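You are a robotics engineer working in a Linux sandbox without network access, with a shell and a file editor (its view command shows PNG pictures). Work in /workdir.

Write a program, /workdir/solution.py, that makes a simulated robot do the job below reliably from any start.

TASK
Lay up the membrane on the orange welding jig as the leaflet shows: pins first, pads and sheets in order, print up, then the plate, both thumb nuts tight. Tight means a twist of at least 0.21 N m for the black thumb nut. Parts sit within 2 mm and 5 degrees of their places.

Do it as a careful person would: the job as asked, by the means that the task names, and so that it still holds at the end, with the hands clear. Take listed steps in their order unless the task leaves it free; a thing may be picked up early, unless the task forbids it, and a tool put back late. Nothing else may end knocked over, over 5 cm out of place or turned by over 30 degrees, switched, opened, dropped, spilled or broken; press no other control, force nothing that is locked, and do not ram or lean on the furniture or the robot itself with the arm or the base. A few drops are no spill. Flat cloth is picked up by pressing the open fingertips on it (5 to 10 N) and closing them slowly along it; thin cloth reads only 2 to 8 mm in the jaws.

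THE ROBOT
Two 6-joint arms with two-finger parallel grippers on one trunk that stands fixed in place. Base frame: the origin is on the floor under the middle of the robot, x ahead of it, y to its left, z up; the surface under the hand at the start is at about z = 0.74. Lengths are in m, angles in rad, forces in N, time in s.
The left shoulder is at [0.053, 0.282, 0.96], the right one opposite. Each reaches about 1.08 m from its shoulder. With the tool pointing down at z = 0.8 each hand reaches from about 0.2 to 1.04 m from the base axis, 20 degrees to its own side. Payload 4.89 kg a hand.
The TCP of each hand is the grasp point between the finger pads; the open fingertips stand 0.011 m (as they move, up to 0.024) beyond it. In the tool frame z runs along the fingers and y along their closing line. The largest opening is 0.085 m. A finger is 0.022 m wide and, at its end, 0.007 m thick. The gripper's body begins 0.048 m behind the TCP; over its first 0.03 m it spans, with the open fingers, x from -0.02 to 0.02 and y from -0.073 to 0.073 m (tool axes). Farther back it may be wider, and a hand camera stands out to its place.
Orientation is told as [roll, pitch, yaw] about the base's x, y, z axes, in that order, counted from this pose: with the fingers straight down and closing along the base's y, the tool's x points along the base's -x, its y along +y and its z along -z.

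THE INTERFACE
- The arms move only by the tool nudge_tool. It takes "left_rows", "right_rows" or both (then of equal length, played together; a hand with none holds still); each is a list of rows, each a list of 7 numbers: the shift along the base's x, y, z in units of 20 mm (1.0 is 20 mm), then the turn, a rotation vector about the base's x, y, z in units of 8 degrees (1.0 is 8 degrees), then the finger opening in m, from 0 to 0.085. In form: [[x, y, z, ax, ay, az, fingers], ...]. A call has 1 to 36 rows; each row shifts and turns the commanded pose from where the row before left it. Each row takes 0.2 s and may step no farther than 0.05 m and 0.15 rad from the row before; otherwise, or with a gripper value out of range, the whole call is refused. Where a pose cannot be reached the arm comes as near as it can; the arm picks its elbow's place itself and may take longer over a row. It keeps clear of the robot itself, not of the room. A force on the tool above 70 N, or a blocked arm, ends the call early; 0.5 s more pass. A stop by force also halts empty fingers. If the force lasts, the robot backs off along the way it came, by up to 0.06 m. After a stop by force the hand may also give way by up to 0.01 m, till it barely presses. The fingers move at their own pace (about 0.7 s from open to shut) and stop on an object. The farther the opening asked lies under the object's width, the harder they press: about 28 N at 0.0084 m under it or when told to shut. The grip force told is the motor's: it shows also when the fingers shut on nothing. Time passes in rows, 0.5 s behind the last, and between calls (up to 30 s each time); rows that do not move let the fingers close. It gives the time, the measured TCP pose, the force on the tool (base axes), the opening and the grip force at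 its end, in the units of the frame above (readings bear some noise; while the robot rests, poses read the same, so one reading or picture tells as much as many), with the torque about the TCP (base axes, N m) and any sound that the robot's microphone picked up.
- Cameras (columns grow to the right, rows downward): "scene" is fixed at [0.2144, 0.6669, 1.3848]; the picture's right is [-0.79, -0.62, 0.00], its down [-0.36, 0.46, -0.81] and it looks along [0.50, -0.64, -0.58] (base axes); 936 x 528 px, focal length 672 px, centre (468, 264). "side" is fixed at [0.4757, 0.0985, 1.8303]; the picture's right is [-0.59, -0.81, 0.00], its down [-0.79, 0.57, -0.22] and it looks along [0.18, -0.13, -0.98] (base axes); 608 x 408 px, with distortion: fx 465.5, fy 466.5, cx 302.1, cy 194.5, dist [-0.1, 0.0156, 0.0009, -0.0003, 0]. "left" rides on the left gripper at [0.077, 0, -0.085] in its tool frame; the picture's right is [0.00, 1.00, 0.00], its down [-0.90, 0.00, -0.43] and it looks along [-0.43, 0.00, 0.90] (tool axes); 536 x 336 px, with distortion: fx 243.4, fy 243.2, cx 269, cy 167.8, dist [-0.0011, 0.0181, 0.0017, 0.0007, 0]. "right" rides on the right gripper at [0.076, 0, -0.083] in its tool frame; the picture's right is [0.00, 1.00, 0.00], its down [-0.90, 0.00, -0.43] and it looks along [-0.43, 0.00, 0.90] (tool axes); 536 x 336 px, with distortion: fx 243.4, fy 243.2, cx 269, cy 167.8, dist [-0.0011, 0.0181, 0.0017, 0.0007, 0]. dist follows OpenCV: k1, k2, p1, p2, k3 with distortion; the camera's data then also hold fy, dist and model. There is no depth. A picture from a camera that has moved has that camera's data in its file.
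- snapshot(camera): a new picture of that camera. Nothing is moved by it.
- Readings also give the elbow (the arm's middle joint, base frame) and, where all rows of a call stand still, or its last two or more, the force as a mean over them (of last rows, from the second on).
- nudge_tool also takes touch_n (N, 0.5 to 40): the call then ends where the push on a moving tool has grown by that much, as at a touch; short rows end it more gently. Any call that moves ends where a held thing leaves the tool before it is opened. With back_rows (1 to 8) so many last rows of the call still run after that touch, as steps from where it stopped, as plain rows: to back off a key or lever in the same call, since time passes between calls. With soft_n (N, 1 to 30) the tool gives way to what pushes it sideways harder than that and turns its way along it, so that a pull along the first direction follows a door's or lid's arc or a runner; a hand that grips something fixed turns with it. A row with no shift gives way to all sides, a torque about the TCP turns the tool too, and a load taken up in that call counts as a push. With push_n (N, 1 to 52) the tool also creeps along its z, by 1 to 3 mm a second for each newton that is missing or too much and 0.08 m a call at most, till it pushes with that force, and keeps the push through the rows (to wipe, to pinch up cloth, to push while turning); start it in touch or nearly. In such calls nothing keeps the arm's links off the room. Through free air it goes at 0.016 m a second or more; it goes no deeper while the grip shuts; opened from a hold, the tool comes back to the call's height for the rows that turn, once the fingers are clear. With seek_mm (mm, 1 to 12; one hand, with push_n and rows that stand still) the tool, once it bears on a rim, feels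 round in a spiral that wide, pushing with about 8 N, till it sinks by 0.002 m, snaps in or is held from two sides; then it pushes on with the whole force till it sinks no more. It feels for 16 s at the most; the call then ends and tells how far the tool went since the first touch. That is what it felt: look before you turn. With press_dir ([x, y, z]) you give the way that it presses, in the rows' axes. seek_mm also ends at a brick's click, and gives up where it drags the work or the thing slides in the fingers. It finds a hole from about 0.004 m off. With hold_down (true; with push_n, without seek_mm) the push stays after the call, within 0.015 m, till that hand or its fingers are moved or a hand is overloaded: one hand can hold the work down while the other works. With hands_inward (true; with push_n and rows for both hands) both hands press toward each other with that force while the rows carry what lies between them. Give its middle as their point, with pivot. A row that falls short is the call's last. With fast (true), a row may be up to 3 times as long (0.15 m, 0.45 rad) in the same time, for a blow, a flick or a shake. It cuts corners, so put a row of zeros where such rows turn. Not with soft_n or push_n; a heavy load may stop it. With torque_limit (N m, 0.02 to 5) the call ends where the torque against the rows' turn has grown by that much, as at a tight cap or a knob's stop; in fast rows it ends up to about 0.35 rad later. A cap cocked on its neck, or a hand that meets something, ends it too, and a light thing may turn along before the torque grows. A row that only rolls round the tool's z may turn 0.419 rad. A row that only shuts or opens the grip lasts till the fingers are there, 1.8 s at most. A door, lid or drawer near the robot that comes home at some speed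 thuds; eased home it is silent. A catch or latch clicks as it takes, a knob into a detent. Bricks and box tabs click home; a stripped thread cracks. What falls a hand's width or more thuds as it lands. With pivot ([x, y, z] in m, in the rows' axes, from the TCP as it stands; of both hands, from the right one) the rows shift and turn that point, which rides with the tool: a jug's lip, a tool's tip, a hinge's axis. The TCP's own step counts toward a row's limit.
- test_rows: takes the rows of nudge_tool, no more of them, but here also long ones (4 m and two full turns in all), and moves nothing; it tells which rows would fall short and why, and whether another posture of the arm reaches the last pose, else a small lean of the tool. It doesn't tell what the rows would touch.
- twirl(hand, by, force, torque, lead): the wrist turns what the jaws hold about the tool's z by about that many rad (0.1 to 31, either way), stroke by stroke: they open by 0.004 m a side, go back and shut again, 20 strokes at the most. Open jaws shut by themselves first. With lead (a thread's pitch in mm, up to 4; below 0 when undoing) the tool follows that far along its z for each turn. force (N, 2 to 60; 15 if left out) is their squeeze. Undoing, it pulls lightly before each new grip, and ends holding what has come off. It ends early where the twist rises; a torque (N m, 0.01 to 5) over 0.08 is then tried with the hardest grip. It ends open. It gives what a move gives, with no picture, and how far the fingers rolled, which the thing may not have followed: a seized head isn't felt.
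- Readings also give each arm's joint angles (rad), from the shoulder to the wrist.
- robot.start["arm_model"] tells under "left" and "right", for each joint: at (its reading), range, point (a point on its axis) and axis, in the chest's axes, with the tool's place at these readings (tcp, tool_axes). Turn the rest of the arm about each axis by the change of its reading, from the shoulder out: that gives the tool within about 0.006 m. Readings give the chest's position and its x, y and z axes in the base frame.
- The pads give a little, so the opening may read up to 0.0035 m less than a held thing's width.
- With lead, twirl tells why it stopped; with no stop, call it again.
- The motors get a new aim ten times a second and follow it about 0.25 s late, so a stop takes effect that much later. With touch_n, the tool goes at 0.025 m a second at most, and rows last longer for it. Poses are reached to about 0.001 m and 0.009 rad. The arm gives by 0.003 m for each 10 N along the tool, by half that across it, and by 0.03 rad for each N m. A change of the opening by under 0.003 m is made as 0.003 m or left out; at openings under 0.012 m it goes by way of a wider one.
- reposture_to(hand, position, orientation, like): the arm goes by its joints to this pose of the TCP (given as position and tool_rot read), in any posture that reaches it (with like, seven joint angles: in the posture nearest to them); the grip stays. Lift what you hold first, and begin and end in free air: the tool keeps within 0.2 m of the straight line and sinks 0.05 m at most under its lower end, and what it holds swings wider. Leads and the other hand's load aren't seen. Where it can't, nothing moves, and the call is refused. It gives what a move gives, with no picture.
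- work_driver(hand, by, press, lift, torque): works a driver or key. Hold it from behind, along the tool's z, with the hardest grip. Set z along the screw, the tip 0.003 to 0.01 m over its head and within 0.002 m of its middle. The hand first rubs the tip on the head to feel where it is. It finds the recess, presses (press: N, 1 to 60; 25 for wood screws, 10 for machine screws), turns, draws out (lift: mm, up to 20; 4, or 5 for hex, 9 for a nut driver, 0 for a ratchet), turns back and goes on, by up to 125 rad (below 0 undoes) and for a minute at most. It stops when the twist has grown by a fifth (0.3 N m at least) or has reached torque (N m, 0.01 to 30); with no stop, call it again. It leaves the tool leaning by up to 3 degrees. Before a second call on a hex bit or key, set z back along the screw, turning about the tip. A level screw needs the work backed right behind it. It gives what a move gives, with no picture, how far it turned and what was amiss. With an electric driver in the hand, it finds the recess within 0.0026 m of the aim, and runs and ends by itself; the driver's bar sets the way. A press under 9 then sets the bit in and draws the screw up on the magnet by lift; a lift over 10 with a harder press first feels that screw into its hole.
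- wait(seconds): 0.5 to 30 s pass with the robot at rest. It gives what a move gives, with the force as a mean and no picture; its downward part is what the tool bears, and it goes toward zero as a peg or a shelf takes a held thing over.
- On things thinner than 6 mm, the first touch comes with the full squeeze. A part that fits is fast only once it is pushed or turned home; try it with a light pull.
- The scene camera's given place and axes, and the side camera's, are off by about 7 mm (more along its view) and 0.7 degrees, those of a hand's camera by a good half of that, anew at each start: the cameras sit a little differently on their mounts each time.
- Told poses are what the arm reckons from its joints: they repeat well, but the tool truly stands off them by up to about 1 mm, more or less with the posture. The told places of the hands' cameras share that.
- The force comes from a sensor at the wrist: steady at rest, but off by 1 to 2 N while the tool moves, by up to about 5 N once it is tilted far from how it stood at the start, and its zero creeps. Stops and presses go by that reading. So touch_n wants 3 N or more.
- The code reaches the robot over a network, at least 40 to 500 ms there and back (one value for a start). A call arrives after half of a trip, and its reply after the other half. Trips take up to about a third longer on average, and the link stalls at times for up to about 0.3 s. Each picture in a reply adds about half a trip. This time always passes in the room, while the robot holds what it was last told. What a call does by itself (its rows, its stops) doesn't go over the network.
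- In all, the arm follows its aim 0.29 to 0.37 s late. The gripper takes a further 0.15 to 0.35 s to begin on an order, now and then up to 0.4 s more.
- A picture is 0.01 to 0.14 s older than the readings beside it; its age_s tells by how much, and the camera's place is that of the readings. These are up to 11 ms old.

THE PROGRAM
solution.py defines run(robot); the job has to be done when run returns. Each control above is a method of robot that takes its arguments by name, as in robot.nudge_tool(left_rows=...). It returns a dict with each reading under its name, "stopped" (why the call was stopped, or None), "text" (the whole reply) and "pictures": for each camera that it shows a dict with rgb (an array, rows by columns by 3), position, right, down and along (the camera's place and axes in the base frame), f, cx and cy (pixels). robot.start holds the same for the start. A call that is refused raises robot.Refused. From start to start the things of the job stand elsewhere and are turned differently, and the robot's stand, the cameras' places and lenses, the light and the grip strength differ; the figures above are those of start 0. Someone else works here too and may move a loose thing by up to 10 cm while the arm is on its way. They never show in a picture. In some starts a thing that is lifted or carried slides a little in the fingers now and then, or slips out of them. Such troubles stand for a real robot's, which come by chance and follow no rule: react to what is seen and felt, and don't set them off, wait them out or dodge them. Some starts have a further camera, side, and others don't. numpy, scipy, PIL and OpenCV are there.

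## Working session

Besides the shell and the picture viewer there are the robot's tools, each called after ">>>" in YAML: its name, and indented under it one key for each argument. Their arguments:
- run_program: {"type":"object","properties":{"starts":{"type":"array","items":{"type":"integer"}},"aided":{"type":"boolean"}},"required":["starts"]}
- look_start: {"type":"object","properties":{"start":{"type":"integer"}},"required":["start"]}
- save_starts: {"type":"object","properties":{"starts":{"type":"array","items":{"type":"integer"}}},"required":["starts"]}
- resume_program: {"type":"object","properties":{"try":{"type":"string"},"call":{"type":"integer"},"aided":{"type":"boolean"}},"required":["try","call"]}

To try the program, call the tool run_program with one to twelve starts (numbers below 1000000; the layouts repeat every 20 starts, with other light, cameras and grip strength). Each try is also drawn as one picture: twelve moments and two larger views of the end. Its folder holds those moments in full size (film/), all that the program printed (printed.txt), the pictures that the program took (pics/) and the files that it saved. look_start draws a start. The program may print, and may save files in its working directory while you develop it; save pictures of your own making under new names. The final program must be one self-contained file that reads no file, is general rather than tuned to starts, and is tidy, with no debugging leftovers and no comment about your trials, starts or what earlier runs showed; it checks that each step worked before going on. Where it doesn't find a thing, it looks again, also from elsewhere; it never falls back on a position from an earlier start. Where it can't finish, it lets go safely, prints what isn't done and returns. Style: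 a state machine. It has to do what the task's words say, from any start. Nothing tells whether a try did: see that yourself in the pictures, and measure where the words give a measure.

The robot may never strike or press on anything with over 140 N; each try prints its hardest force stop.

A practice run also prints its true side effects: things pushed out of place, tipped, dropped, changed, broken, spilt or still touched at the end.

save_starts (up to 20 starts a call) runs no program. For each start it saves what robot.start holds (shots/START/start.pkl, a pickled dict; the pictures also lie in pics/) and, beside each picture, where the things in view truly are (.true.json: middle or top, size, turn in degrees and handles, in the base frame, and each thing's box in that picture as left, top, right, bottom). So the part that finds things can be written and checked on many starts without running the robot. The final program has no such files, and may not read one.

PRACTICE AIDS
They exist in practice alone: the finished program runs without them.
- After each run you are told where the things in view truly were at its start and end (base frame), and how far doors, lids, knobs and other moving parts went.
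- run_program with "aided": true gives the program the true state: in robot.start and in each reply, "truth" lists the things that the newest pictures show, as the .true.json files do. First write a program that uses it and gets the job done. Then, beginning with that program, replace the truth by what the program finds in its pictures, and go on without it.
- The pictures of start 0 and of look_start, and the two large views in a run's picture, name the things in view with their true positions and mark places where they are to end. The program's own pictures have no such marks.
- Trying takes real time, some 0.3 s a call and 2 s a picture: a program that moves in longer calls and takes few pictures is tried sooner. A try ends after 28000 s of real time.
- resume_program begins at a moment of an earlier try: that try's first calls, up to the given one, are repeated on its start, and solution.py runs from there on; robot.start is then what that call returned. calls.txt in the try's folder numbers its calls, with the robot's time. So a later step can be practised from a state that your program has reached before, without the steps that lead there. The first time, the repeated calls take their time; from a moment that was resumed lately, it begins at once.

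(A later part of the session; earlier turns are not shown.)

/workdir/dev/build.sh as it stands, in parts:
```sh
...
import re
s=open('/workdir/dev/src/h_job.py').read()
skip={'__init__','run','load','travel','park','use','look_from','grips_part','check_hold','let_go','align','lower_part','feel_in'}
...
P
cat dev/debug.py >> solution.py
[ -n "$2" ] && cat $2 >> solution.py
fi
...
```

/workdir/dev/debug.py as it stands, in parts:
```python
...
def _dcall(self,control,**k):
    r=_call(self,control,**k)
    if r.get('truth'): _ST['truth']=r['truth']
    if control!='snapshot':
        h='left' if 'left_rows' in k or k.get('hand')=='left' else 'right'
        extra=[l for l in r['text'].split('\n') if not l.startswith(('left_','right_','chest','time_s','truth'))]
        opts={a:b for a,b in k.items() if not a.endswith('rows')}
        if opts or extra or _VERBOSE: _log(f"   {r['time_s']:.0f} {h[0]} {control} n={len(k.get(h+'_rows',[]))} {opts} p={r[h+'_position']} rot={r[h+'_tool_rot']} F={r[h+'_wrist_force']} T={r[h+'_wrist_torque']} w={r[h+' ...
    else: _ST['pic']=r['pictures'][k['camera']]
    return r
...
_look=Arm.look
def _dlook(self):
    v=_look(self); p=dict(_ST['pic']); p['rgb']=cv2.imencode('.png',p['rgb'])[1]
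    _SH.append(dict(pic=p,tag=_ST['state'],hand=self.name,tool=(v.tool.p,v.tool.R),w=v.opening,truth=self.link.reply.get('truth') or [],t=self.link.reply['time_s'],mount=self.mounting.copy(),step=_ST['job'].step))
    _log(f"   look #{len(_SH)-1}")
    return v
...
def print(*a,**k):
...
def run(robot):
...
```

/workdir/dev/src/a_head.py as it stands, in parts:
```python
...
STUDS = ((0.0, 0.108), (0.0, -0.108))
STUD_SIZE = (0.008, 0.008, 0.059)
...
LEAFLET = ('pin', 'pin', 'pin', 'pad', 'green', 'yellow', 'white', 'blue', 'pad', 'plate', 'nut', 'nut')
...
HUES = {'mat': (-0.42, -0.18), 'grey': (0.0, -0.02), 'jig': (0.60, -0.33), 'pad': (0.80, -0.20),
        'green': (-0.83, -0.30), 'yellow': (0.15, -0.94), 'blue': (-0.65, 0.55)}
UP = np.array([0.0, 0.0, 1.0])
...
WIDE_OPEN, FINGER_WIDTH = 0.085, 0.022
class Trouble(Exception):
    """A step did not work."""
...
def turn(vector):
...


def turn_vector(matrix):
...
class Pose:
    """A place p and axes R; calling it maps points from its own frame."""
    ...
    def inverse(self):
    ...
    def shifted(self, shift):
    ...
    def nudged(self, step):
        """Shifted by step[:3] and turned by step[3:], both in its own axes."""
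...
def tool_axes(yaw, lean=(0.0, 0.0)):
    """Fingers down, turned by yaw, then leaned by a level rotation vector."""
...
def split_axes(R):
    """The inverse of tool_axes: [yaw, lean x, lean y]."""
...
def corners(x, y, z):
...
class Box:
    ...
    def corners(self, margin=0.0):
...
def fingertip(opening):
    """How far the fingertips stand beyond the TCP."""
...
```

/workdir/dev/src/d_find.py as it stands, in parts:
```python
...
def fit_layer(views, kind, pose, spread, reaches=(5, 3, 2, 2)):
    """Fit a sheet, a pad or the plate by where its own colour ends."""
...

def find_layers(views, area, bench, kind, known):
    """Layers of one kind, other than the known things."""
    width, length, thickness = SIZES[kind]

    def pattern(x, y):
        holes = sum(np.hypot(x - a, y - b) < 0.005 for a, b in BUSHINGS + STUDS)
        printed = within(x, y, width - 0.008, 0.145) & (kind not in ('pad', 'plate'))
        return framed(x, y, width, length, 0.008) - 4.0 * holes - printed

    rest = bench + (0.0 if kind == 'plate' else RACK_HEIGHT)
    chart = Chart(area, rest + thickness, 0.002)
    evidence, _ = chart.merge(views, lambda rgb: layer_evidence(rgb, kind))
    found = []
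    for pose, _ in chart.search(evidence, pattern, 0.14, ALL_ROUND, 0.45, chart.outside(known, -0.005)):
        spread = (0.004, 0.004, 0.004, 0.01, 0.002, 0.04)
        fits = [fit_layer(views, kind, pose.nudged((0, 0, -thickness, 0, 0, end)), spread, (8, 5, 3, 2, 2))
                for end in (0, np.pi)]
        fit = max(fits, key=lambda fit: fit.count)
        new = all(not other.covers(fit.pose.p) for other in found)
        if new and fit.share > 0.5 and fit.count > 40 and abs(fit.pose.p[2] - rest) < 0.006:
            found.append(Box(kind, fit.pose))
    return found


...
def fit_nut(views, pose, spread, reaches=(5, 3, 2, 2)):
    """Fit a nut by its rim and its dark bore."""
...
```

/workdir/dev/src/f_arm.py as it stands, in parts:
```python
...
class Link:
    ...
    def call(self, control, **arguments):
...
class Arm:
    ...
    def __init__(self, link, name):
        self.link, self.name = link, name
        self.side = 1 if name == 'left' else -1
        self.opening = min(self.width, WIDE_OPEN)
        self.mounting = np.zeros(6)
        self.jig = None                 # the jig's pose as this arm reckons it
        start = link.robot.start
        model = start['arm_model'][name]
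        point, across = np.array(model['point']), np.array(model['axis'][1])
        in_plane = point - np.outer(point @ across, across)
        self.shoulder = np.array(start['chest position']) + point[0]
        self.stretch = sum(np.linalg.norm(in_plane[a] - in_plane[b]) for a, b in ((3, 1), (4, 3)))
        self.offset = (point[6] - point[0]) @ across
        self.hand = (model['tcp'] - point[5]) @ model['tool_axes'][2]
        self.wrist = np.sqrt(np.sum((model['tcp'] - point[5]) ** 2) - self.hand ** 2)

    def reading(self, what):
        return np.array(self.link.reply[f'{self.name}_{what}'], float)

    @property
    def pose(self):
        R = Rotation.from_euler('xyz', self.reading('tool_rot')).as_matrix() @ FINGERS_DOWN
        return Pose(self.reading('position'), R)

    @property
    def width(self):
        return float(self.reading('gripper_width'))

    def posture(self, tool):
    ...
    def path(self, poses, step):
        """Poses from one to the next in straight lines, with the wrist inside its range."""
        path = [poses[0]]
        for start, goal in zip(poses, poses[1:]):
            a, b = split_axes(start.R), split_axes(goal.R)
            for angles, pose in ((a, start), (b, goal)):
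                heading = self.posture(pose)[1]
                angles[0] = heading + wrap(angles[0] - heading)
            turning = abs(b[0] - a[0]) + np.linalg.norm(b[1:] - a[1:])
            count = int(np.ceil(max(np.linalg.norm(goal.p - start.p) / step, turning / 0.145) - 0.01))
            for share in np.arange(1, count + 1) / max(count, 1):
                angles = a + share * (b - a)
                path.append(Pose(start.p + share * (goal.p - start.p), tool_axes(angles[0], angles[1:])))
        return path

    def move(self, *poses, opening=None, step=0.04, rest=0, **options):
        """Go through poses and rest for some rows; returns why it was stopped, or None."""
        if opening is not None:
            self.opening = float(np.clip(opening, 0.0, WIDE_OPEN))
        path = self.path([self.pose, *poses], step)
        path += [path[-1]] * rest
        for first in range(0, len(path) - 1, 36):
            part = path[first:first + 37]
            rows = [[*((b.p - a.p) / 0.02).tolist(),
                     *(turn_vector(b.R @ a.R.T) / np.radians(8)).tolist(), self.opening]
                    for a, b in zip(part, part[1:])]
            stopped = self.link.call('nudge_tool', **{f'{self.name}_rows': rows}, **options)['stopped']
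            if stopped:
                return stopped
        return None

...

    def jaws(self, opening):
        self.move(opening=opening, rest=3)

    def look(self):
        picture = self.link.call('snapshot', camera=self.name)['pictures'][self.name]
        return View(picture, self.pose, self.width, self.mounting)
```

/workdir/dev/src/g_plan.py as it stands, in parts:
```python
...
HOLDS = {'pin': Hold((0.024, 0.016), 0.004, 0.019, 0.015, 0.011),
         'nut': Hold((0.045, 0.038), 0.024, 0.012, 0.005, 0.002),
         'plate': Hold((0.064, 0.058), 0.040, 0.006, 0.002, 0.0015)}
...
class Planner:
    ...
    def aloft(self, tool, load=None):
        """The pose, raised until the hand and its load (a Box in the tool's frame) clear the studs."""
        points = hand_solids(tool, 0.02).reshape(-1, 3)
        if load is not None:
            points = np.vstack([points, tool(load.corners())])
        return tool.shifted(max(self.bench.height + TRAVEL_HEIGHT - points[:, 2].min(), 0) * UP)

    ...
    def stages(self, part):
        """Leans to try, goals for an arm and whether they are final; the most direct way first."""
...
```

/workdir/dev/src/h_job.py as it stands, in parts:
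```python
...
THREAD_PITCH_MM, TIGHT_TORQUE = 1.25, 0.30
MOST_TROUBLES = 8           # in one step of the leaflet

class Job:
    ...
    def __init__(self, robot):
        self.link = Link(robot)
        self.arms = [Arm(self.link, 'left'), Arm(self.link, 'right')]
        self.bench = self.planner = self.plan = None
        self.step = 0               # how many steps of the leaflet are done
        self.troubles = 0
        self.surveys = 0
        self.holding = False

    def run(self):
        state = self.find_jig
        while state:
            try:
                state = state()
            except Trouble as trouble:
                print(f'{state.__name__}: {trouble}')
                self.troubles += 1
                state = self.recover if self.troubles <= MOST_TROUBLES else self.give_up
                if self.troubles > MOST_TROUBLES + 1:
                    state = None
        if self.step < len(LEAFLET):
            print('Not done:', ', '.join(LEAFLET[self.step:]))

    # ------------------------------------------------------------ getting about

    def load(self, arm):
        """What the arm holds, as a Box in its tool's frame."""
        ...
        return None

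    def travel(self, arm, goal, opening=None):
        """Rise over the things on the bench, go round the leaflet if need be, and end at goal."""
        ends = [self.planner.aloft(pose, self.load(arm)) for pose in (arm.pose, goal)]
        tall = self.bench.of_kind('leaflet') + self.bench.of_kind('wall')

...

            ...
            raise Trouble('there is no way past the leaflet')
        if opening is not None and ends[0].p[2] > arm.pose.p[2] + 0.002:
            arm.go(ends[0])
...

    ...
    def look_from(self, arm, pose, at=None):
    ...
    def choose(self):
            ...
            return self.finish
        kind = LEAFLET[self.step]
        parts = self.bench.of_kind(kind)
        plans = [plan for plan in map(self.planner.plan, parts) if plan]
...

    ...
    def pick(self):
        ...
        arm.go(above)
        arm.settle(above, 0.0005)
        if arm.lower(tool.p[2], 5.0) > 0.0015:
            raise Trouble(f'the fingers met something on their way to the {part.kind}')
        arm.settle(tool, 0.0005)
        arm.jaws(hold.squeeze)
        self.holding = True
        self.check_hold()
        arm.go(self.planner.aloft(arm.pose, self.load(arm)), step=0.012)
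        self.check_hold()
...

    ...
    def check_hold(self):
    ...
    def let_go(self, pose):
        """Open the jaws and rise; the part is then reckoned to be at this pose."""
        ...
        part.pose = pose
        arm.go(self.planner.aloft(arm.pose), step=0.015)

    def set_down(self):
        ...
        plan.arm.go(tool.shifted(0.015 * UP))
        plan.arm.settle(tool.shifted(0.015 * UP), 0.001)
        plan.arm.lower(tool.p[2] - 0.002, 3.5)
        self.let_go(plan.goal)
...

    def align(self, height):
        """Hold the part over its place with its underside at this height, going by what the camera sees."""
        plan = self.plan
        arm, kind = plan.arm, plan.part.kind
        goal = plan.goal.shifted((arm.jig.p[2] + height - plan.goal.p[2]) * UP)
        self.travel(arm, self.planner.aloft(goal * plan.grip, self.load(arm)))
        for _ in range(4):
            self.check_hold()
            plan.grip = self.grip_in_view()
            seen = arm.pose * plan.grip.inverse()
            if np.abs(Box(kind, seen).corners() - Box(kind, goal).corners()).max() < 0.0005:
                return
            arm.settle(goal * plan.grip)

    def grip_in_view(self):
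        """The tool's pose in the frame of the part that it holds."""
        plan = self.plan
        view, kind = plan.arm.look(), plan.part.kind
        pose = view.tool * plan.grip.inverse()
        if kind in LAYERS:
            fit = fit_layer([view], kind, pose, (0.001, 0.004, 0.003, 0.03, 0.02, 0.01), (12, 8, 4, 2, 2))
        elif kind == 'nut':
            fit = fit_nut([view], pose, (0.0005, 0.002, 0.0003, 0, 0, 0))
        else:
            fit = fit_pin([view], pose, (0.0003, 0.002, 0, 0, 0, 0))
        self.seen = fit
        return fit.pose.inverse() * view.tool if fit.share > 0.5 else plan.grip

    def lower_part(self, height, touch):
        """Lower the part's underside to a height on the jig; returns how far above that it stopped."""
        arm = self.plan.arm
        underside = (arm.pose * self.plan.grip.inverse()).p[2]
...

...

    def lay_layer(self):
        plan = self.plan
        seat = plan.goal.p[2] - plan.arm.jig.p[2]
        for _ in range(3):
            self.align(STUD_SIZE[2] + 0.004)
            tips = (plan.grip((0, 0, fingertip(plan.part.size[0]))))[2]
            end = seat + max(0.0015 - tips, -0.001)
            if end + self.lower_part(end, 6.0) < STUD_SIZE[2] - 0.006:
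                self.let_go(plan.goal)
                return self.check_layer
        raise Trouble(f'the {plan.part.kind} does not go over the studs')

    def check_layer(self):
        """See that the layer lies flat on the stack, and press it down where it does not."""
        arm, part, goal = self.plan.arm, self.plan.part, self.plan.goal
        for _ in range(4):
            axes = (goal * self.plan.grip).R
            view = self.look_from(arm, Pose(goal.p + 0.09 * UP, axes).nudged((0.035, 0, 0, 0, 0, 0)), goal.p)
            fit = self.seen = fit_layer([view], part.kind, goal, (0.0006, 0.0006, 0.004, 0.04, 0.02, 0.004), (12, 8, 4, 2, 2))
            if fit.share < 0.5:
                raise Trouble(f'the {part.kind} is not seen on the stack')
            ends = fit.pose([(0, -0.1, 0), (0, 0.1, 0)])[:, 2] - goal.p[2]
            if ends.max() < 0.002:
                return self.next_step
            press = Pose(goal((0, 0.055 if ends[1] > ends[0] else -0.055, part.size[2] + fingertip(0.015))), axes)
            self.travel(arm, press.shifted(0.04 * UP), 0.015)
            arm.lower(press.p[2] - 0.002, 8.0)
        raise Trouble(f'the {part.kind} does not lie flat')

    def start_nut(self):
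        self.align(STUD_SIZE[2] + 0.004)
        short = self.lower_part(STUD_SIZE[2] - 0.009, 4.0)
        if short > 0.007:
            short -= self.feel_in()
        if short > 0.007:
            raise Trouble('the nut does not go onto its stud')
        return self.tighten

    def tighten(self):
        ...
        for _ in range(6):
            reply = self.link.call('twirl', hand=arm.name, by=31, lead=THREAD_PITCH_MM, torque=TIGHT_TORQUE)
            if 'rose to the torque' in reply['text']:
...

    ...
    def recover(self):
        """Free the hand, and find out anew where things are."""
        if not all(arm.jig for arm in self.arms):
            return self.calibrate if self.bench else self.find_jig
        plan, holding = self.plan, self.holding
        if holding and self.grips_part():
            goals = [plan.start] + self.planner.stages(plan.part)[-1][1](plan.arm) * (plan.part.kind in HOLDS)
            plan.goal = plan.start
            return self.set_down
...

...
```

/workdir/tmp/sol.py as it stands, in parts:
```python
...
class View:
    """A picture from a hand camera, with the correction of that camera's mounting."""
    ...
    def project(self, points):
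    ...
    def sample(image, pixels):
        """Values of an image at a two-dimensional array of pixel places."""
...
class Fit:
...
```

```bash
cd /workdir && python3 - <<'P'
import re
def sub(fn,a,b):
    s=open(fn).read(); assert s.count(a)==1,(fn,a,s.count(a)); open(fn,'w').write(s.replace(a,b))
def cut(fn,a,b,new):
    s=open(fn).read(); i=s.index(a); j=s.index(b,i); open(fn,'w').write(s[:i]+new+s[j:])
A='dev/src/a_head.py'; F='dev/src/f_arm.py'; D='dev/src/d_find.py'; H='dev/src/h_job.py'; G='dev/src/g_plan.py'
sub(A,'''    @property
    def yaw(self):''','''    def toward(self, other, share):
        return Pose(self.p + share * (other.p - self.p), self.R @ turn(share * turn_vector(self.R.T @ other.R)))

    def near(self, other, distance, angle):
        return np.linalg.norm(other.p - self.p) < distance and np.linalg.norm(turn_vector(self.R.T @ other.R)) < angle

    @property
    def yaw(self):''')
sub(F,'''        self.mounting = np.zeros(6)
''','''        self.aim = self.pose            # the commanded pose, from which the next rows count
        self.mounting = np.zeros(6)
''')
sub(F,'''            count = int(np.ceil(max(np.linalg.norm(goal.p - start.p) / step, turning / 0.145) - 0.01))
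''','''            count = int(np.ceil(max(np.linalg.norm(goal.p - start.p) / step, turning / 0.145) - 1e-4))
''')
cut(F,'    def move(self','    def jaws(self','''    def call(self, control, aim=None, **arguments):
        """Make a call that moves this arm, and follow where its commanded pose has got to."""
        reply = self.link.call(control, **arguments)
        arrived = aim and not reply['stopped'] and aim.near(self.pose, 0.0018, 0.012)
        self.aim = aim.toward(self.pose, 0.3) if arrived else self.pose
        return reply

    def move(self, *poses, opening=None, step=0.04, rest=1, **options):
        """Go through poses and rest for some rows; returns why it was stopped, or None."""
        if opening is not None:
            self.opening = float(np.clip(opening, 0.0, WIDE_OPEN))
        path = self.path([self.aim, *poses], step)
        path += [path[-1]] * rest
        for first in range(0, len(path) - 1, 36):
            part = path[first:first + 37]
            rows = [[*((b.p - a.p) / 0.02).tolist(),
                     *(turn_vector(b.R @ a.R.T) / np.radians(8)).tolist(), self.opening]
                    for a, b in zip(part, part[1:])]
            stopped = self.call('nudge_tool', part[-1], **{f'{self.name}_rows': rows}, **options)['stopped']
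            if stopped:
                return stopped
        return None

    def go(self, *poses, **options):
        """A move through free air."""
        stopped = self.move(*poses, **options)
        if stopped or not self.pose.near(poses[-1], 0.008, 0.05):
            raise Trouble(f'the {self.name} arm was {stopped or "unable to reach its aim"}')

    def settle(self, goal):
        """Go to a pose nearby, as exactly as the steps of the joints allow."""
        for _ in range(4):
            if self.pose.near(goal, 0.0007, 0.006):
                break
            self.go(goal)

    def lower(self, z, touch=4.0):
        """Go straight down to a height, or to a touch; returns how far above that height it ended."""
        self.move(self.aim.shifted((z - self.aim.p[2]) * UP), step=0.003, touch_n=touch)
        return self.pose.p[2] - z

''')
sub(F,'''    def look(self):
        picture = self.link.call('snapshot', camera=self.name)['pictures'][self.name]
        return View(picture, self.pose, self.width, self.mounting)''','''    def look(self, opening=None):
        """A picture, blind where the fingers are, or where they would be at this opening."""
        picture = self.link.call('snapshot', camera=self.name)['pictures'][self.name]
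        return View(picture, self.pose, opening or self.width, self.mounting)''')
sub(D,'''def find_layers(views''','''def fit_held_layer(view, kind, grip):
    """Fit a layer in the jaws, which may have slid or tipped from where the grip had it."""
    best, most = None, -np.inf
    for tip in np.arange(-0.3, 0.31, 0.05):
        for slide in np.arange(-0.009, 0.0091, 0.003):
            for sink in (-0.004, 0.0, 0.004):
                pose = view.tool.nudged((slide, 0, sink, 0, tip, 0)) * grip.inverse()
                fit = fit_layer([view], kind, pose, (0.001, 0.002, 0.002, 0.025, 0.01, 0.01), (4, 2, 2))
                change = grip * view.tool.inverse() * fit.pose
                score = fit.count - 100 * change.tilt - 500 * np.linalg.norm(change.p)
                if score > most:
                    best, most = fit, score
    return best


def shows_on_top(view, kind, under, pose):
    """Whether the plain ends of a layer at this pose have its colour rather than that of the one under it."""
    pixels = view.project(pose([[(x, y, 0) for x in (-0.018, -0.012, 0.012, 0.018) for y in (-0.12, -0.1, 0.1, 0.12)]]))
    log = np.log(view.sample(view.rgb, pixels)[view.sample(view.clear, pixels) > 0.99] + 4)
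    own, other = (np.linalg.norm(log[:, ::2] - log[:, 1:2] - HUES.get(name, HUES['grey']), axis=1) for name in (kind, under))
    return np.sum(own < other) > max(3, 0.7 * len(log))


def find_layers(views''')
sub(G,'''            points = np.vstack([points, tool(load.corners())])
''','''            points = np.vstack([points, tool(load.corners()) - 0.08 * load.size[1] * UP])
''')
sub(G,'''"""The pose, raised until the hand and its load (a Box in the tool's frame) clear the studs."""''',
 '''"""The pose, raised until the hand and its load (a Box in the tool's frame, which may sag) clear the studs."""''')

sub(H,'''MOST_TROUBLES = 8           # in one step of the leaflet''','''MOST_TRIES = 16             # in one step of the leaflet''')
cut(H,'    def run(self):','    # ------------------------------------------------------------ getting','''    def run(self):
        state = self.find_jig
        while state:
            try:
                state = state()
            except Trouble as trouble:
                print(f'{state.__name__}: {trouble}')
                self.tries += 1
                state = {self.give_up: self.finish, self.finish: None}.get(state, self.recover)
        if self.step < len(LEAFLET):
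            print('Not done:', ', '.join(LEAFLET[self.step:]))

''')
sub(H,"        self.troubles = 0\n        self.surveys","        self.tries = 0\n        self.surveys")
sub(H,"        self.troubles = 0\n        return","        self.tries = 0\n        return")
sub(H,"ends = [self.planner.aloft(pose, self.load(arm)) for pose in (arm.pose, goal)]","ends = [self.planner.aloft(pose, self.load(arm)) for pose in (arm.aim, goal)]")
sub(H,"ends[0].p[2] > arm.pose.p[2] + 0.002","ends[0].p[2] > arm.aim.p[2] + 0.002")
sub(H,'''        kind = LEAFLET[self.step]
''','''        self.tries += 1
        if self.tries > MOST_TRIES:
            return self.give_up
        kind = LEAFLET[self.step]
''')
sub(H,'''        self.plan = None
        raise Trouble(f'the {part.kind} is not where it was')
''','''        print(f'The {part.kind} is not where it seemed to be')
        return self.choose
''')
sub(H,'''        arm.settle(above, 0.0005)
''','''        arm.settle(above)
''')
sub(H,'''        arm.settle(tool, 0.0005)
''','')
sub(H,"arm.go(self.planner.aloft(arm.pose, self.load(arm)), step=0.012)","arm.go(self.planner.aloft(arm.aim, self.load(arm)), step=0.012)")
sub(H,"arm.go(self.planner.aloft(arm.pose), step=0.015)","arm.go(self.planner.aloft(arm.aim), step=0.015)")
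sub(H,"        plan.arm.settle(tool.shifted(0.015 * UP), 0.001)\n","")
cut(H,'    def align(self','    def lower_part','''    def align(self, height):
        """Hold the part over its place with its underside at this height, going by what the camera sees."""
        plan = self.plan
        arm = plan.arm
        goal = plan.goal.shifted((arm.jig.p[2] + height - plan.goal.p[2]) * UP)
        self.travel(arm, self.planner.aloft(goal * plan.grip, self.load(arm)))
        for _ in range(4):
            self.check_hold()
            plan.grip = self.grip_in_view()
            miss = goal.inverse() * arm.pose * plan.grip.inverse()
            if np.hypot(*miss.p[:2]) + abs(miss.yaw) * plan.part.size[1] / 2 < 0.0008 and miss.near(Pose(), 0.002, 0.025):
                return
            arm.go(goal * plan.grip)
            arm.settle(goal * plan.grip)

    def grip_in_view(self):
        """The tool's pose in the frame of the part that it holds."""
        plan = self.plan
        kind = plan.part.kind
        view = plan.arm.look(0.075)
        if kind == 'pin':
            self.seen = Fit(view.tool * plan.grip.inverse(), None, 0, 0)
            return plan.grip
        if kind == 'nut':
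            fit = fit_nut([view], view.tool * plan.grip.inverse(), (0.0005, 0.002, 0.0003, 0, 0, 0))
        else:
            fit = fit_held_layer(view, kind, plan.grip)
        self.seen = fit
        return fit.pose.inverse() * view.tool if fit.share > 0.45 else plan.grip

''')
cut(H,'    def lay_layer(self','    def start_nut','''    def lay_layer(self):
        """Lower the layer over the studs until the fingertips are just above the stack, and let it drop."""
        plan = self.plan
        arm, seat = plan.arm, plan.goal.p[2] - plan.arm.jig.p[2]
        for _ in range(4):
            self.align(STUD_SIZE[2] + 0.005)
            tips = plan.grip((0, 0, fingertip(plan.part.size[0])))[2]
            self.lower_part(seat + max(0.0015 - tips, -0.001), 6.0)
            self.check_hold()
            plan.grip = self.grip_in_view()
            seen = arm.jig.inverse() * arm.pose * plan.grip.inverse()
            if seen([(*stud, 0) for stud in STUDS])[:, 2].max() < STUD_SIZE[2] - 0.006:
                self.let_go(plan.goal)
                return self.check_layer
        raise Trouble(f'the {plan.part.kind} does not go over the studs')

    def check_layer(self):
        """See that the layer is uppermost, and feel that it lies flat; press it down where it does not."""
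        arm, part, goal = self.plan.arm, self.plan.part, self.plan.goal
        axes = tool_axes(split_axes(arm.aim.R)[0])
        top = goal.shifted(part.size[2] * UP)
        if part.kind != 'pad':
            view = self.look_from(arm, Pose(goal.p + 0.09 * UP, axes).nudged((0.035, 0, 0, 0, 0, 0)), goal.p)
            if not shows_on_top(view, part.kind, LEAFLET[self.step - 1], top):
                raise Trouble(f'the {part.kind} is not seen on the stack')
        for y in (0, -0.055, 0.055, 0, 0.055, -0.055, 0):
            touch = Pose(top((0, y, fingertip(0.015))), axes)
            self.travel(arm, touch.shifted(0.04 * UP), 0.015)
            higher = arm.lower(touch.p[2] - 0.004, 8.0 if y else 4.0) - 0.004
            if abs(higher) < 0.0013 and not y:
                arm.go(self.planner.aloft(arm.aim))
                return self.next_step
            if not -0.002 < higher < 0.012:
                break
        raise Trouble(f'the {part.kind} does not lie flat on the stack')

''')
sub(H,"reply = self.link.call('twirl'","reply = arm.call('twirl'")
sub(H,'''        if not all(arm.jig for arm in self.arms):
''','''        if self.tries > MOST_TRIES:
            return self.give_up
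        if not all(arm.jig for arm in self.arms):
''')
sub(H,"            goals = [plan.start] + self.planner.stages(plan.part)[-1][1](plan.arm) * (plan.part.kind in HOLDS)\n","")
sub('dev/debug.py','''def _dlook(self):
    v=_look(self);''','''def _dlook(self,*a):
    v=_look(self,*a);''')
sub('dev/debug.py',"""if not l.startswith(('left_','right_','chest','time_s','truth'))]""","""if not l.startswith(('left_','right_','chest','time_s','truth')) and 'joints allow' not in l]""")
P
cat dev/skip.txt; dev/build.sh
```

```text
(no output)
```

>>> run_program:
  starts: [41,47,52,51,53,54,55,57]
  aided: true

```text
start 41: the program ran to its end; ended at 988 s after 576 calls; force stops 0; side effects: none; picture: runs/013_start41/film.png
truly, at the start (base frame, m): silicone pad middle [0.632, 0.314, 0.769], turned -89.0 degrees; green circuit sheet middle [0.714, -0.278, 0.768], turned -91.0 degrees; yellow spacer sheet middle [0.714, 0.31, 0.768], turned -89.0 degrees; white circuit sheet middle [0.55, -0.276, 0.768], turned -91.0 degrees; blue face sheet middle [0.55, 0.312, 0.768], turned -89.0 degrees; silicone pad middle [0.632, -0.28, 0.769], turned -91.0 degrees; pressure plate middle [0.76, 0.015, 0.744], turned -92.0 degrees; register pin middle [0.68, 0.059, 0.758], turned -90.0 degrees; register pin middle [0.702, 0.025, 0.754], turned 26.0 degrees; register pin middle [0.488, -0.024, 0.754], turned -21.0 degrees; black thumb nut middle [0.805, 0.235, 0.749], turned 113.0 degrees; black thumb nut middle [0.399, -0.318, 0.749], turned -126.0 degrees; keycap middle [0.567, 0.52, 0.751], turned -85.0 degrees; keycap middle [0.614, 0.522, 0.751], turned -91.0 degrees; leaflet middle [0.907, -0.023, 0.873], turned -90.0 degrees; keycap middle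 [0.665, 0.523, 0.751], turned -88.0 degrees
truly, at the end (base frame, m): silicone pad middle [0.57, 0.017, 0.776], turned -90.0 degrees; green circuit sheet middle [0.57, 0.017, 0.771], turned -90.0 degrees; yellow spacer sheet middle [0.57, 0.018, 0.772], turned -90.0 degrees; white circuit sheet middle [0.57, 0.017, 0.773], turned -90.0 degrees; blue face sheet middle [0.57, 0.017, 0.774], turned -90.0 degrees; silicone pad middle [0.57, 0.017, 0.769], turned -90.0 degrees; pressure plate middle [0.569, 0.017, 0.782], turned -90.0 degrees; register pin middle [0.57, -0.065, 0.771], turned -143.0 degrees; register pin middle [0.582, 0.099, 0.77], turned 35.0 degrees; black thumb nut middle [0.805, 0.235, 0.749], turned 113.0 degrees; black thumb nut middle [0.399, -0.318, 0.749], turned -126.0 degrees; keycap middle [0.567, 0.52, 0.751], turned -85.0 degrees; keycap middle [0.565, 0.574, 0.751], turned -91.0 degrees; keycap middle [0.614, 0.522, 0.751], turned -91.0 degrees; keycap middle [0.565, 0.624, 0.751], turned -93.0 degrees; keycap middle [0.665, 0.523, 0.751], turned -88.0 degrees
inspect: the left arm was unable to reach its aim
inspect: the left arm was unable to reach its aim
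inspect: the left arm was unable to reach its aim
inspect: the left arm was unable to reach its aim
inspect: the left arm was unable to reach its aim
inspect: the left arm was unable to reach its aim
inspect: the left arm was unable to reach its aim
inspect: the left arm was unable to reach its aim
Not done: nut, nut
steps 10 t 988 cpu 90

start 47: the program ran to its end; ended at 974 s after 387 calls; force stops 0; side effects: none; picture: runs/013_start47/film.png
truly, at the start (base frame, m): silicone pad middle [0.732, 0.314, 0.769], turned -89.0 degrees; green circuit sheet middle [0.814, -0.278, 0.768], turned -91.0 degrees; yellow spacer sheet middle [0.814, 0.31, 0.768], turned -89.0 degrees; white circuit sheet middle [0.65, -0.276, 0.768], turned -91.0 degrees; blue face sheet middle [0.65, 0.312, 0.768], turned -89.0 degrees; silicone pad middle [0.732, -0.28, 0.769], turned -91.0 degrees; pressure plate middle [0.86, 0.017, 0.744], turned -91.0 degrees; register pin middle [0.797, 0.129, 0.754], turned 156.0 degrees; register pin middle [0.78, 0.017, 0.758], turned -90.0 degrees; register pin middle [0.766, -0.085, 0.754], turned 175.0 degrees; black thumb nut middle [0.485, 0.358, 0.749], turned -142.0 degrees; black thumb nut middle [0.804, -0.067, 0.749], turned 179.0 degrees; keycap middle [0.667, 0.52, 0.751], turned -85.0 degrees; keycap middle [0.714, 0.522, 0.751], turned -91.0 degrees; keycap middle [0.765, 0.523, 0.751], turned -88.0 degrees; keycap middle [0.665, 0.574, 0.751], turned -91.0 degrees
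truly, at the end (base frame, m): silicone pad middle [0.67, 0.018, 0.776], turned -90.0 degrees; green circuit sheet middle [0.67, 0.017, 0.771], turned -90.0 degrees; yellow spacer sheet middle [0.67, 0.018, 0.772], turned -90.0 degrees; white circuit sheet middle [0.67, 0.017, 0.773], turned -90.0 degrees; blue face sheet middle [0.67, 0.018, 0.774], turned -90.0 degrees; silicone pad middle [0.67, 0.017, 0.769], turned -90.0 degrees; pressure plate middle [0.671, 0.018, 0.782], turned -90.0 degrees; register pin middle [0.67, -0.065, 0.77], turned -135.0 degrees; black thumb nut middle [0.67, -0.091, 0.794], turned 135.0 degrees; black thumb nut middle [0.67, 0.125, 0.794], turned 93.0 degrees; keycap middle [0.667, 0.52, 0.751], turned -85.0 degrees; keycap middle [0.665, 0.574, 0.751], turned -91.0 degrees; keycap middle [0.665, 0.624, 0.751], turned -93.0 degrees; keycap middle [0.666, 0.673, 0.751], turned -90.0 degrees; keycap middle [0.713, 0.621, 0.751], turned -85.0 degrees; keycap tray middle [0.74, 0.597, 0.745], turned -90.0 degrees
steps 12 t 974 cpu 83

start 52: the program ran to its end; ended at 1129 s after 471 calls; force stops 0; side effects: none; picture: runs/013_start52/film.png
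truly, at the start (base frame, m): silicone pad middle [0.682, 0.314, 0.769], turned -89.0 degrees; green circuit sheet middle [0.764, -0.278, 0.768], turned -91.0 degrees; yellow spacer sheet middle [0.764, 0.31, 0.768], turned -89.0 degrees; white circuit sheet middle [0.6, -0.276, 0.768], turned -91.0 degrees; blue face sheet middle [0.6, 0.312, 0.768], turned -89.0 degrees; silicone pad middle [0.682, -0.28, 0.769], turned -91.0 degrees; pressure plate middle [0.8, 0.025, 0.744], turned -97.0 degrees; register pin middle [0.431, 0.272, 0.754], turned -3.0 degrees; register pin middle [0.73, 0.017, 0.758], turned -90.0 degrees; register pin middle [0.844, -0.155, 0.754], turned 142.0 degrees; black thumb nut middle [0.488, 0.147, 0.749], turned 98.0 degrees; black thumb nut middle [0.856, -0.26, 0.749], turned -121.0 degrees; keycap middle [0.664, 0.522, 0.751], turned -91.0 degrees; keycap middle [0.715, 0.523, 0.751], turned -88.0 degrees; keycap middle [0.617, 0.52, 0.751], turned -85.0 degrees; keycap middle [0.763, 0.521, 0.751], turned -88.0 degrees
truly, at the end (base frame, m): silicone pad middle [0.62, 0.017, 0.776], turned -90.0 degrees; green circuit sheet middle [0.62, 0.017, 0.771], turned -90.0 degrees; yellow spacer sheet middle [0.621, 0.017, 0.772], turned -90.0 degrees; white circuit sheet middle [0.62, 0.017, 0.773], turned -90.0 degrees; blue face sheet middle [0.62, 0.017, 0.774], turned -90.0 degrees; silicone pad middle [0.62, 0.017, 0.769], turned -90.0 degrees; pressure plate middle [0.62, 0.018, 0.782], turned -90.0 degrees; register pin middle [0.632, 0.099, 0.77], turned -44.0 degrees; register pin middle [0.62, -0.065, 0.771], turned -149.0 degrees; register pin middle [0.608, 0.099, 0.77], turned 153.0 degrees; black thumb nut middle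 [0.62, -0.091, 0.794], turned 24.0 degrees; black thumb nut middle [0.62, 0.125, 0.794], turned -73.0 degrees; keycap middle [0.617, 0.52, 0.751], turned -85.0 degrees; keycap middle [0.615, 0.574, 0.751], turned -91.0 degrees; keycap middle [0.664, 0.522, 0.751], turned -91.0 degrees; keycap middle [0.615, 0.624, 0.751], turned -93.0 degrees
lay_layer: the green does not go over the studs
The green is not where it seemed to be
steps 12 t 1129 cpu 120

start 51: the program ran to its end; ended at 582 s after 420 calls; force stops 0; side effects: none; picture: runs/013_start51/film.png
truly, at the start (base frame, m): silicone pad middle [0.682, 0.264, 0.769], turned -89.0 degrees; green circuit sheet middle [0.764, -0.328, 0.768], turned -91.0 degrees; yellow spacer sheet middle [0.764, 0.26, 0.768], turned -89.0 degrees; white circuit sheet middle [0.6, -0.326, 0.768], turned -91.0 degrees; blue face sheet middle [0.6, 0.262, 0.768], turned -89.0 degrees; silicone pad middle [0.682, -0.33, 0.769], turned -91.0 degrees; pressure plate middle [0.819, -0.046, 0.744], turned -89.0 degrees; register pin middle [0.707, -0.005, 0.754], turned 176.0 degrees; register pin middle [0.73, -0.033, 0.758], turned -90.0 degrees; register pin middle [0.728, -0.171, 0.754], turned 133.0 degrees; black thumb nut middle [0.745, 0.064, 0.749], turned 159.0 degrees; black thumb nut middle [0.86, -0.262, 0.749], turned -48.0 degrees
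truly, at the end (base frame, m): silicone pad middle [0.682, 0.264, 0.769], turned -89.0 degrees; green circuit sheet middle [0.62, -0.032, 0.771], turned -90.0 degrees; yellow spacer sheet middle [0.764, 0.26, 0.768], turned -89.0 degrees; white circuit sheet middle [0.6, -0.326, 0.768], turned -91.0 degrees; blue face sheet middle [0.6, 0.262, 0.768], turned -89.0 degrees; silicone pad middle [0.62, -0.033, 0.769], turned -90.0 degrees; pressure plate middle [0.819, -0.046, 0.744], turned -89.0 degrees; register pin middle [0.608, 0.049, 0.77], turned -155.0 degrees; register pin middle [0.62, -0.115, 0.77], turned -126.0 degrees; black thumb nut middle [0.745, 0.064, 0.749], turned 159.0 degrees; black thumb nut middle [0.86, -0.262, 0.749], turned -48.0 degrees; keycap middle [0.617, 0.47, 0.751], turned -85.0 degrees; keycap middle [0.615, 0.524, 0.751], turned -91.0 degrees; keycap middle [0.664, 0.472, 0.751], turned -91.0 degrees; keycap middle [0.615, 0.574, 0.751], turned -93.0 degrees; keycap middle [0.666, 0.523, 0.751], turned -94.0 degrees
lay_layer: the green is not in the jaws
choose: no green is in sight
choose: no green is in sight
choose: no green is in sight
choose: no green is in sight
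choose: no green is in sight
choose: no green is in sight
choose: no green is in sight
Not done: green, yellow, white, blue, pad, plate, nut, nut
steps 4 t 582 cpu 92

start 53: the program ran to its end; ended at 736 s after 461 calls; force stops 0; side effects: none; picture: runs/013_start53/film.png
truly, at the start (base frame, m): silicone pad middle [0.732, 0.414, 0.769], turned -89.0 degrees; green circuit sheet middle [0.814, -0.178, 0.768], turned -91.0 degrees; yellow spacer sheet middle [0.814, 0.41, 0.768], turned -89.0 degrees; white circuit sheet middle [0.65, -0.176, 0.768], turned -91.0 degrees; blue face sheet middle [0.65, 0.412, 0.768], turned -89.0 degrees; silicone pad middle [0.732, -0.18, 0.769], turned -91.0 degrees; pressure plate middle [0.85, 0.093, 0.744], turned -89.0 degrees; register pin middle [0.499, 0.307, 0.754], turned 111.0 degrees; register pin middle [0.78, 0.117, 0.758], turned -90.0 degrees; register pin middle [0.511, -0.07, 0.754], turned -85.0 degrees; black thumb nut middle [0.566, 0.258, 0.749], turned -86.0 degrees; black thumb nut middle [0.539, -0.184, 0.749], turned 33.0 degrees; keycap middle [0.714, 0.622, 0.751], turned -91.0 degrees; keycap middle [0.667, 0.62, 0.751], turned -85.0 degrees; keycap middle [0.765, 0.623, 0.751], turned -88.0 degrees; leaflet middle [1.013, 0.134, 0.873], turned -88.0 degrees
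truly, at the end (base frame, m): silicone pad middle [0.733, 0.414, 0.769], turned -90.0 degrees; green circuit sheet middle [0.67, 0.116, 0.771], turned -90.0 degrees; yellow spacer sheet middle [0.671, 0.116, 0.772], turned -90.0 degrees; white circuit sheet middle [0.67, 0.116, 0.773], turned -90.0 degrees; blue face sheet middle [0.65, 0.412, 0.768], turned -89.0 degrees; silicone pad middle [0.67, 0.117, 0.769], turned -90.0 degrees; pressure plate middle [0.85, 0.093, 0.744], turned -89.0 degrees; register pin middle [0.67, 0.035, 0.771], turned -34.0 degrees; black thumb nut middle [0.566, 0.258, 0.749], turned -86.0 degrees; black thumb nut middle [0.539, -0.184, 0.749], turned 33.0 degrees; keycap middle [0.667, 0.62, 0.751], turned -85.0 degrees; keycap middle [0.714, 0.622, 0.751], turned -91.0 degrees; keycap middle [0.665, 0.724, 0.751], turned -93.0 degrees; keycap middle [0.765, 0.623, 0.751], turned -88.0 degrees; keycap middle [0.763, 0.671, 0.751], turned -87.0 degrees; keycap tray middle [0.74, 0.697, 0.745], turned -90.0 degrees
pick: the left arm was stopped in row 7 (left hand): the held thing left the tool; the commanded pose is now the measured one
The blue is not where it seemed to be
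choose: no blue is in sight
The blue is not where it seemed to be
choose: no blue is in sight
The blue is not where it seemed to be
choose: no blue is in sight
The blue is not where it seemed to be
choose: no blue is in sight
The blue is not where it seemed to be
choose: no blue is in sight
The blue is not where it seemed to be
Not done: blue, pad, plate, nut, nut
steps 7 t 736 cpu 91

start 54: the program ran to its end; ended at 810 s after 475 calls; force stops 0; side effects: none; picture: runs/013_start54/film.png
truly, at the start (base frame, m): silicone pad middle [0.732, 0.264, 0.769], turned -89.0 degrees; green circuit sheet middle [0.814, -0.328, 0.768], turned -91.0 degrees; yellow spacer sheet middle [0.814, 0.26, 0.768], turned -89.0 degrees; white circuit sheet middle [0.65, -0.326, 0.768], turned -91.0 degrees; blue face sheet middle [0.65, 0.262, 0.768], turned -89.0 degrees; silicone pad middle [0.732, -0.33, 0.769], turned -91.0 degrees; pressure plate middle [0.856, -0.101, 0.744], turned -89.0 degrees; register pin middle [0.855, 0.053, 0.754], turned 121.0 degrees; register pin middle [0.78, -0.033, 0.758], turned -90.0 degrees; register pin middle [0.789, -0.153, 0.754], turned 159.0 degrees; black thumb nut middle [0.931, 0.215, 0.749], turned 44.0 degrees; black thumb nut middle [0.909, -0.324, 0.749], turned -80.0 degrees; keycap middle [0.667, 0.47, 0.751], turned -85.0 degrees; keycap middle [0.714, 0.472, 0.751], turned -91.0 degrees
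truly, at the end (base frame, m): silicone pad middle [0.67, -0.033, 0.769], turned -90.0 degrees; green circuit sheet middle [0.814, -0.328, 0.768], turned -91.0 degrees; yellow spacer sheet middle [0.814, 0.26, 0.768], turned -89.0 degrees; white circuit sheet middle [0.65, -0.326, 0.768], turned -91.0 degrees; blue face sheet middle [0.65, 0.262, 0.768], turned -89.0 degrees; silicone pad middle [0.73, -0.329, 0.769], turned -90.0 degrees; pressure plate middle [0.856, -0.101, 0.744], turned -89.0 degrees; register pin middle [0.682, 0.049, 0.77], turned 111.0 degrees; register pin middle [0.67, -0.115, 0.77], turned -35.0 degrees; register pin middle [0.658, 0.05, 0.77], turned -168.0 degrees; black thumb nut middle [0.931, 0.215, 0.749], turned 44.0 degrees; black thumb nut middle [0.909, -0.324, 0.749], turned -80.0 degrees; keycap middle [0.667, 0.47, 0.751], turned -85.0 degrees; keycap middle [0.665, 0.524, 0.751], turned -91.0 degrees; keycap middle [0.665, 0.574, 0.751], turned -93.0 degrees; keycap middle [0.714, 0.472, 0.751], turned -91.0 degrees
lay_layer: the pad is not in the jaws
pick: the pad is not in the jaws
pick: the pad is not in the jaws
pick: the pad is not in the jaws
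pick: the pad is not in the jaws
pick: the pad is not in the jaws
pick: the pad is not in the jaws
pick: the pad is not in the jaws
Not done: pad, green, yellow, white, blue, pad, plate, nut, nut
steps 3 t 810 cpu 90

start 55: the program ran to its end; ended at 552 s after 311 calls; force stops 0; side effects: none; picture: runs/013_start55/film.png
truly, at the start (base frame, m): silicone pad middle [0.782, 0.364, 0.769], turned -89.0 degrees; green circuit sheet middle [0.864, -0.228, 0.768], turned -91.0 degrees; yellow spacer sheet middle [0.864, 0.36, 0.768], turned -89.0 degrees; white circuit sheet middle [0.7, -0.226, 0.768], turned -91.0 degrees; blue face sheet middle [0.7, 0.362, 0.768], turned -89.0 degrees; silicone pad middle [0.782, -0.23, 0.769], turned -91.0 degrees; pressure plate middle [0.892, 0.069, 0.744], turned -88.0 degrees; register pin middle [0.657, 0.196, 0.754], turned -70.0 degrees; register pin middle [0.83, 0.067, 0.758], turned -90.0 degrees; register pin middle [0.645, -0.098, 0.754], turned -112.0 degrees; black thumb nut middle [0.959, 0.379, 0.749], turned -171.0 degrees; black thumb nut middle [0.584, -0.021, 0.749], turned -18.0 degrees; keycap middle [0.717, 0.57, 0.751], turned -85.0 degrees
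truly, at the end (base frame, m): silicone pad middle [0.782, 0.364, 0.769], turned -89.0 degrees; green circuit sheet middle [0.864, -0.228, 0.768], turned -91.0 degrees; yellow spacer sheet middle [0.864, 0.36, 0.768], turned -89.0 degrees; white circuit sheet middle [0.7, -0.226, 0.768], turned -91.0 degrees; blue face sheet middle [0.7, 0.362, 0.768], turned -89.0 degrees; silicone pad middle [0.782, -0.23, 0.769], turned -91.0 degrees; pressure plate middle [0.892, 0.069, 0.744], turned -88.0 degrees; register pin middle [0.657, 0.196, 0.754], turned -70.0 degrees; register pin middle [0.732, 0.149, 0.77], turned -110.0 degrees; register pin middle [0.72, -0.015, 0.77], turned -62.0 degrees; black thumb nut middle [0.959, 0.379, 0.749], turned -171.0 degrees; black thumb nut middle [0.584, -0.021, 0.749], turned -18.0 degrees; keycap middle [0.717, 0.57, 0.751], turned -85.0 degrees; keycap middle [0.715, 0.624, 0.751], turned -91.0 degrees; keycap middle [0.764, 0.572, 0.751], turned -91.0 degrees; keycap middle [0.715, 0.674, 0.751], turned -93.0 degrees
The pin is not where it seemed to be
choose: no pin is in sight
The pin is not where it seemed to be
choose: no pin is in sight
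choose: no pin is in sight
The pin is not where it seemed to be
choose: no pin is in sight
The pin is not where it seemed to be
choose: no pin is in sight
choose: no pin is in sight
Not done: pin, pad, green, yellow, white, blue, pad, plate, nut, nut
steps 2 t 552 cpu 85

start 57: the program ran to its end; ended at 1113 s after 546 calls; force stops 0; side effects: none; picture: runs/013_start57/film.png
truly, at the start (base frame, m): silicone pad middle [0.682, 0.264, 0.769], turned -89.0 degrees; green circuit sheet middle [0.764, -0.328, 0.768], turned -91.0 degrees; yellow spacer sheet middle [0.764, 0.26, 0.768], turned -89.0 degrees; white circuit sheet middle [0.6, -0.326, 0.768], turned -91.0 degrees; blue face sheet middle [0.6, 0.262, 0.768], turned -89.0 degrees; silicone pad middle [0.682, -0.33, 0.769], turned -91.0 degrees; pressure plate middle [0.804, -0.035, 0.744], turned -93.0 degrees; register pin middle [0.73, 0.009, 0.758], turned -90.0 degrees; register pin middle [0.73, -0.033, 0.758], turned -90.0 degrees; register pin middle [0.73, -0.075, 0.758], turned -90.0 degrees; black thumb nut middle [0.715, 0.055, 0.749], turned -72.0 degrees; black thumb nut middle [0.495, -0.226, 0.749], turned 2.0 degrees; keycap middle [0.617, 0.47, 0.751], turned -85.0 degrees; keycap middle [0.664, 0.472, 0.751], turned -91.0 degrees
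truly, at the end (base frame, m): silicone pad middle [0.62, -0.032, 0.769], turned -90.0 degrees; green circuit sheet middle [0.62, -0.032, 0.771], turned -90.0 degrees; yellow spacer sheet middle [0.62, -0.033, 0.772], turned -90.0 degrees; white circuit sheet middle [0.62, -0.033, 0.773], turned -90.0 degrees; blue face sheet middle [0.62, -0.033, 0.774], turned -90.0 degrees; silicone pad middle [0.62, -0.032, 0.776], turned -90.0 degrees; pressure plate middle [0.62, -0.033, 0.782], turned -90.0 degrees; register pin middle [0.62, -0.115, 0.77], turned -140.0 degrees; black thumb nut middle [0.715, 0.056, 0.749], turned -85.0 degrees; black thumb nut middle [0.62, -0.141, 0.794], turned -41.0 degrees; keycap middle [0.617, 0.47, 0.751], turned -85.0 degrees; keycap middle [0.615, 0.524, 0.751], turned -91.0 degrees; keycap middle [0.664, 0.472, 0.751], turned -91.0 degrees; keycap middle [0.666, 0.523, 0.751], turned -94.0 degrees; keycap middle [0.715, 0.473, 0.751], turned -88.0 degrees; keycap tray middle [0.69, 0.547, 0.745], turned -90.0 degrees
check_nut: the nut is not seen down on the plate
start_nut: the nut does not go onto its stud
start_nut: the nut does not go onto its stud
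start_nut: the nut does not go onto its stud
start_nut: the nut does not go onto its stud
start_nut: the nut does not go onto its stud
start_nut: the nut does not go onto its stud
start_nut: the nut does not go onto its stud
Not done: nut, nut
steps 10 t 1112 cpu 86
```

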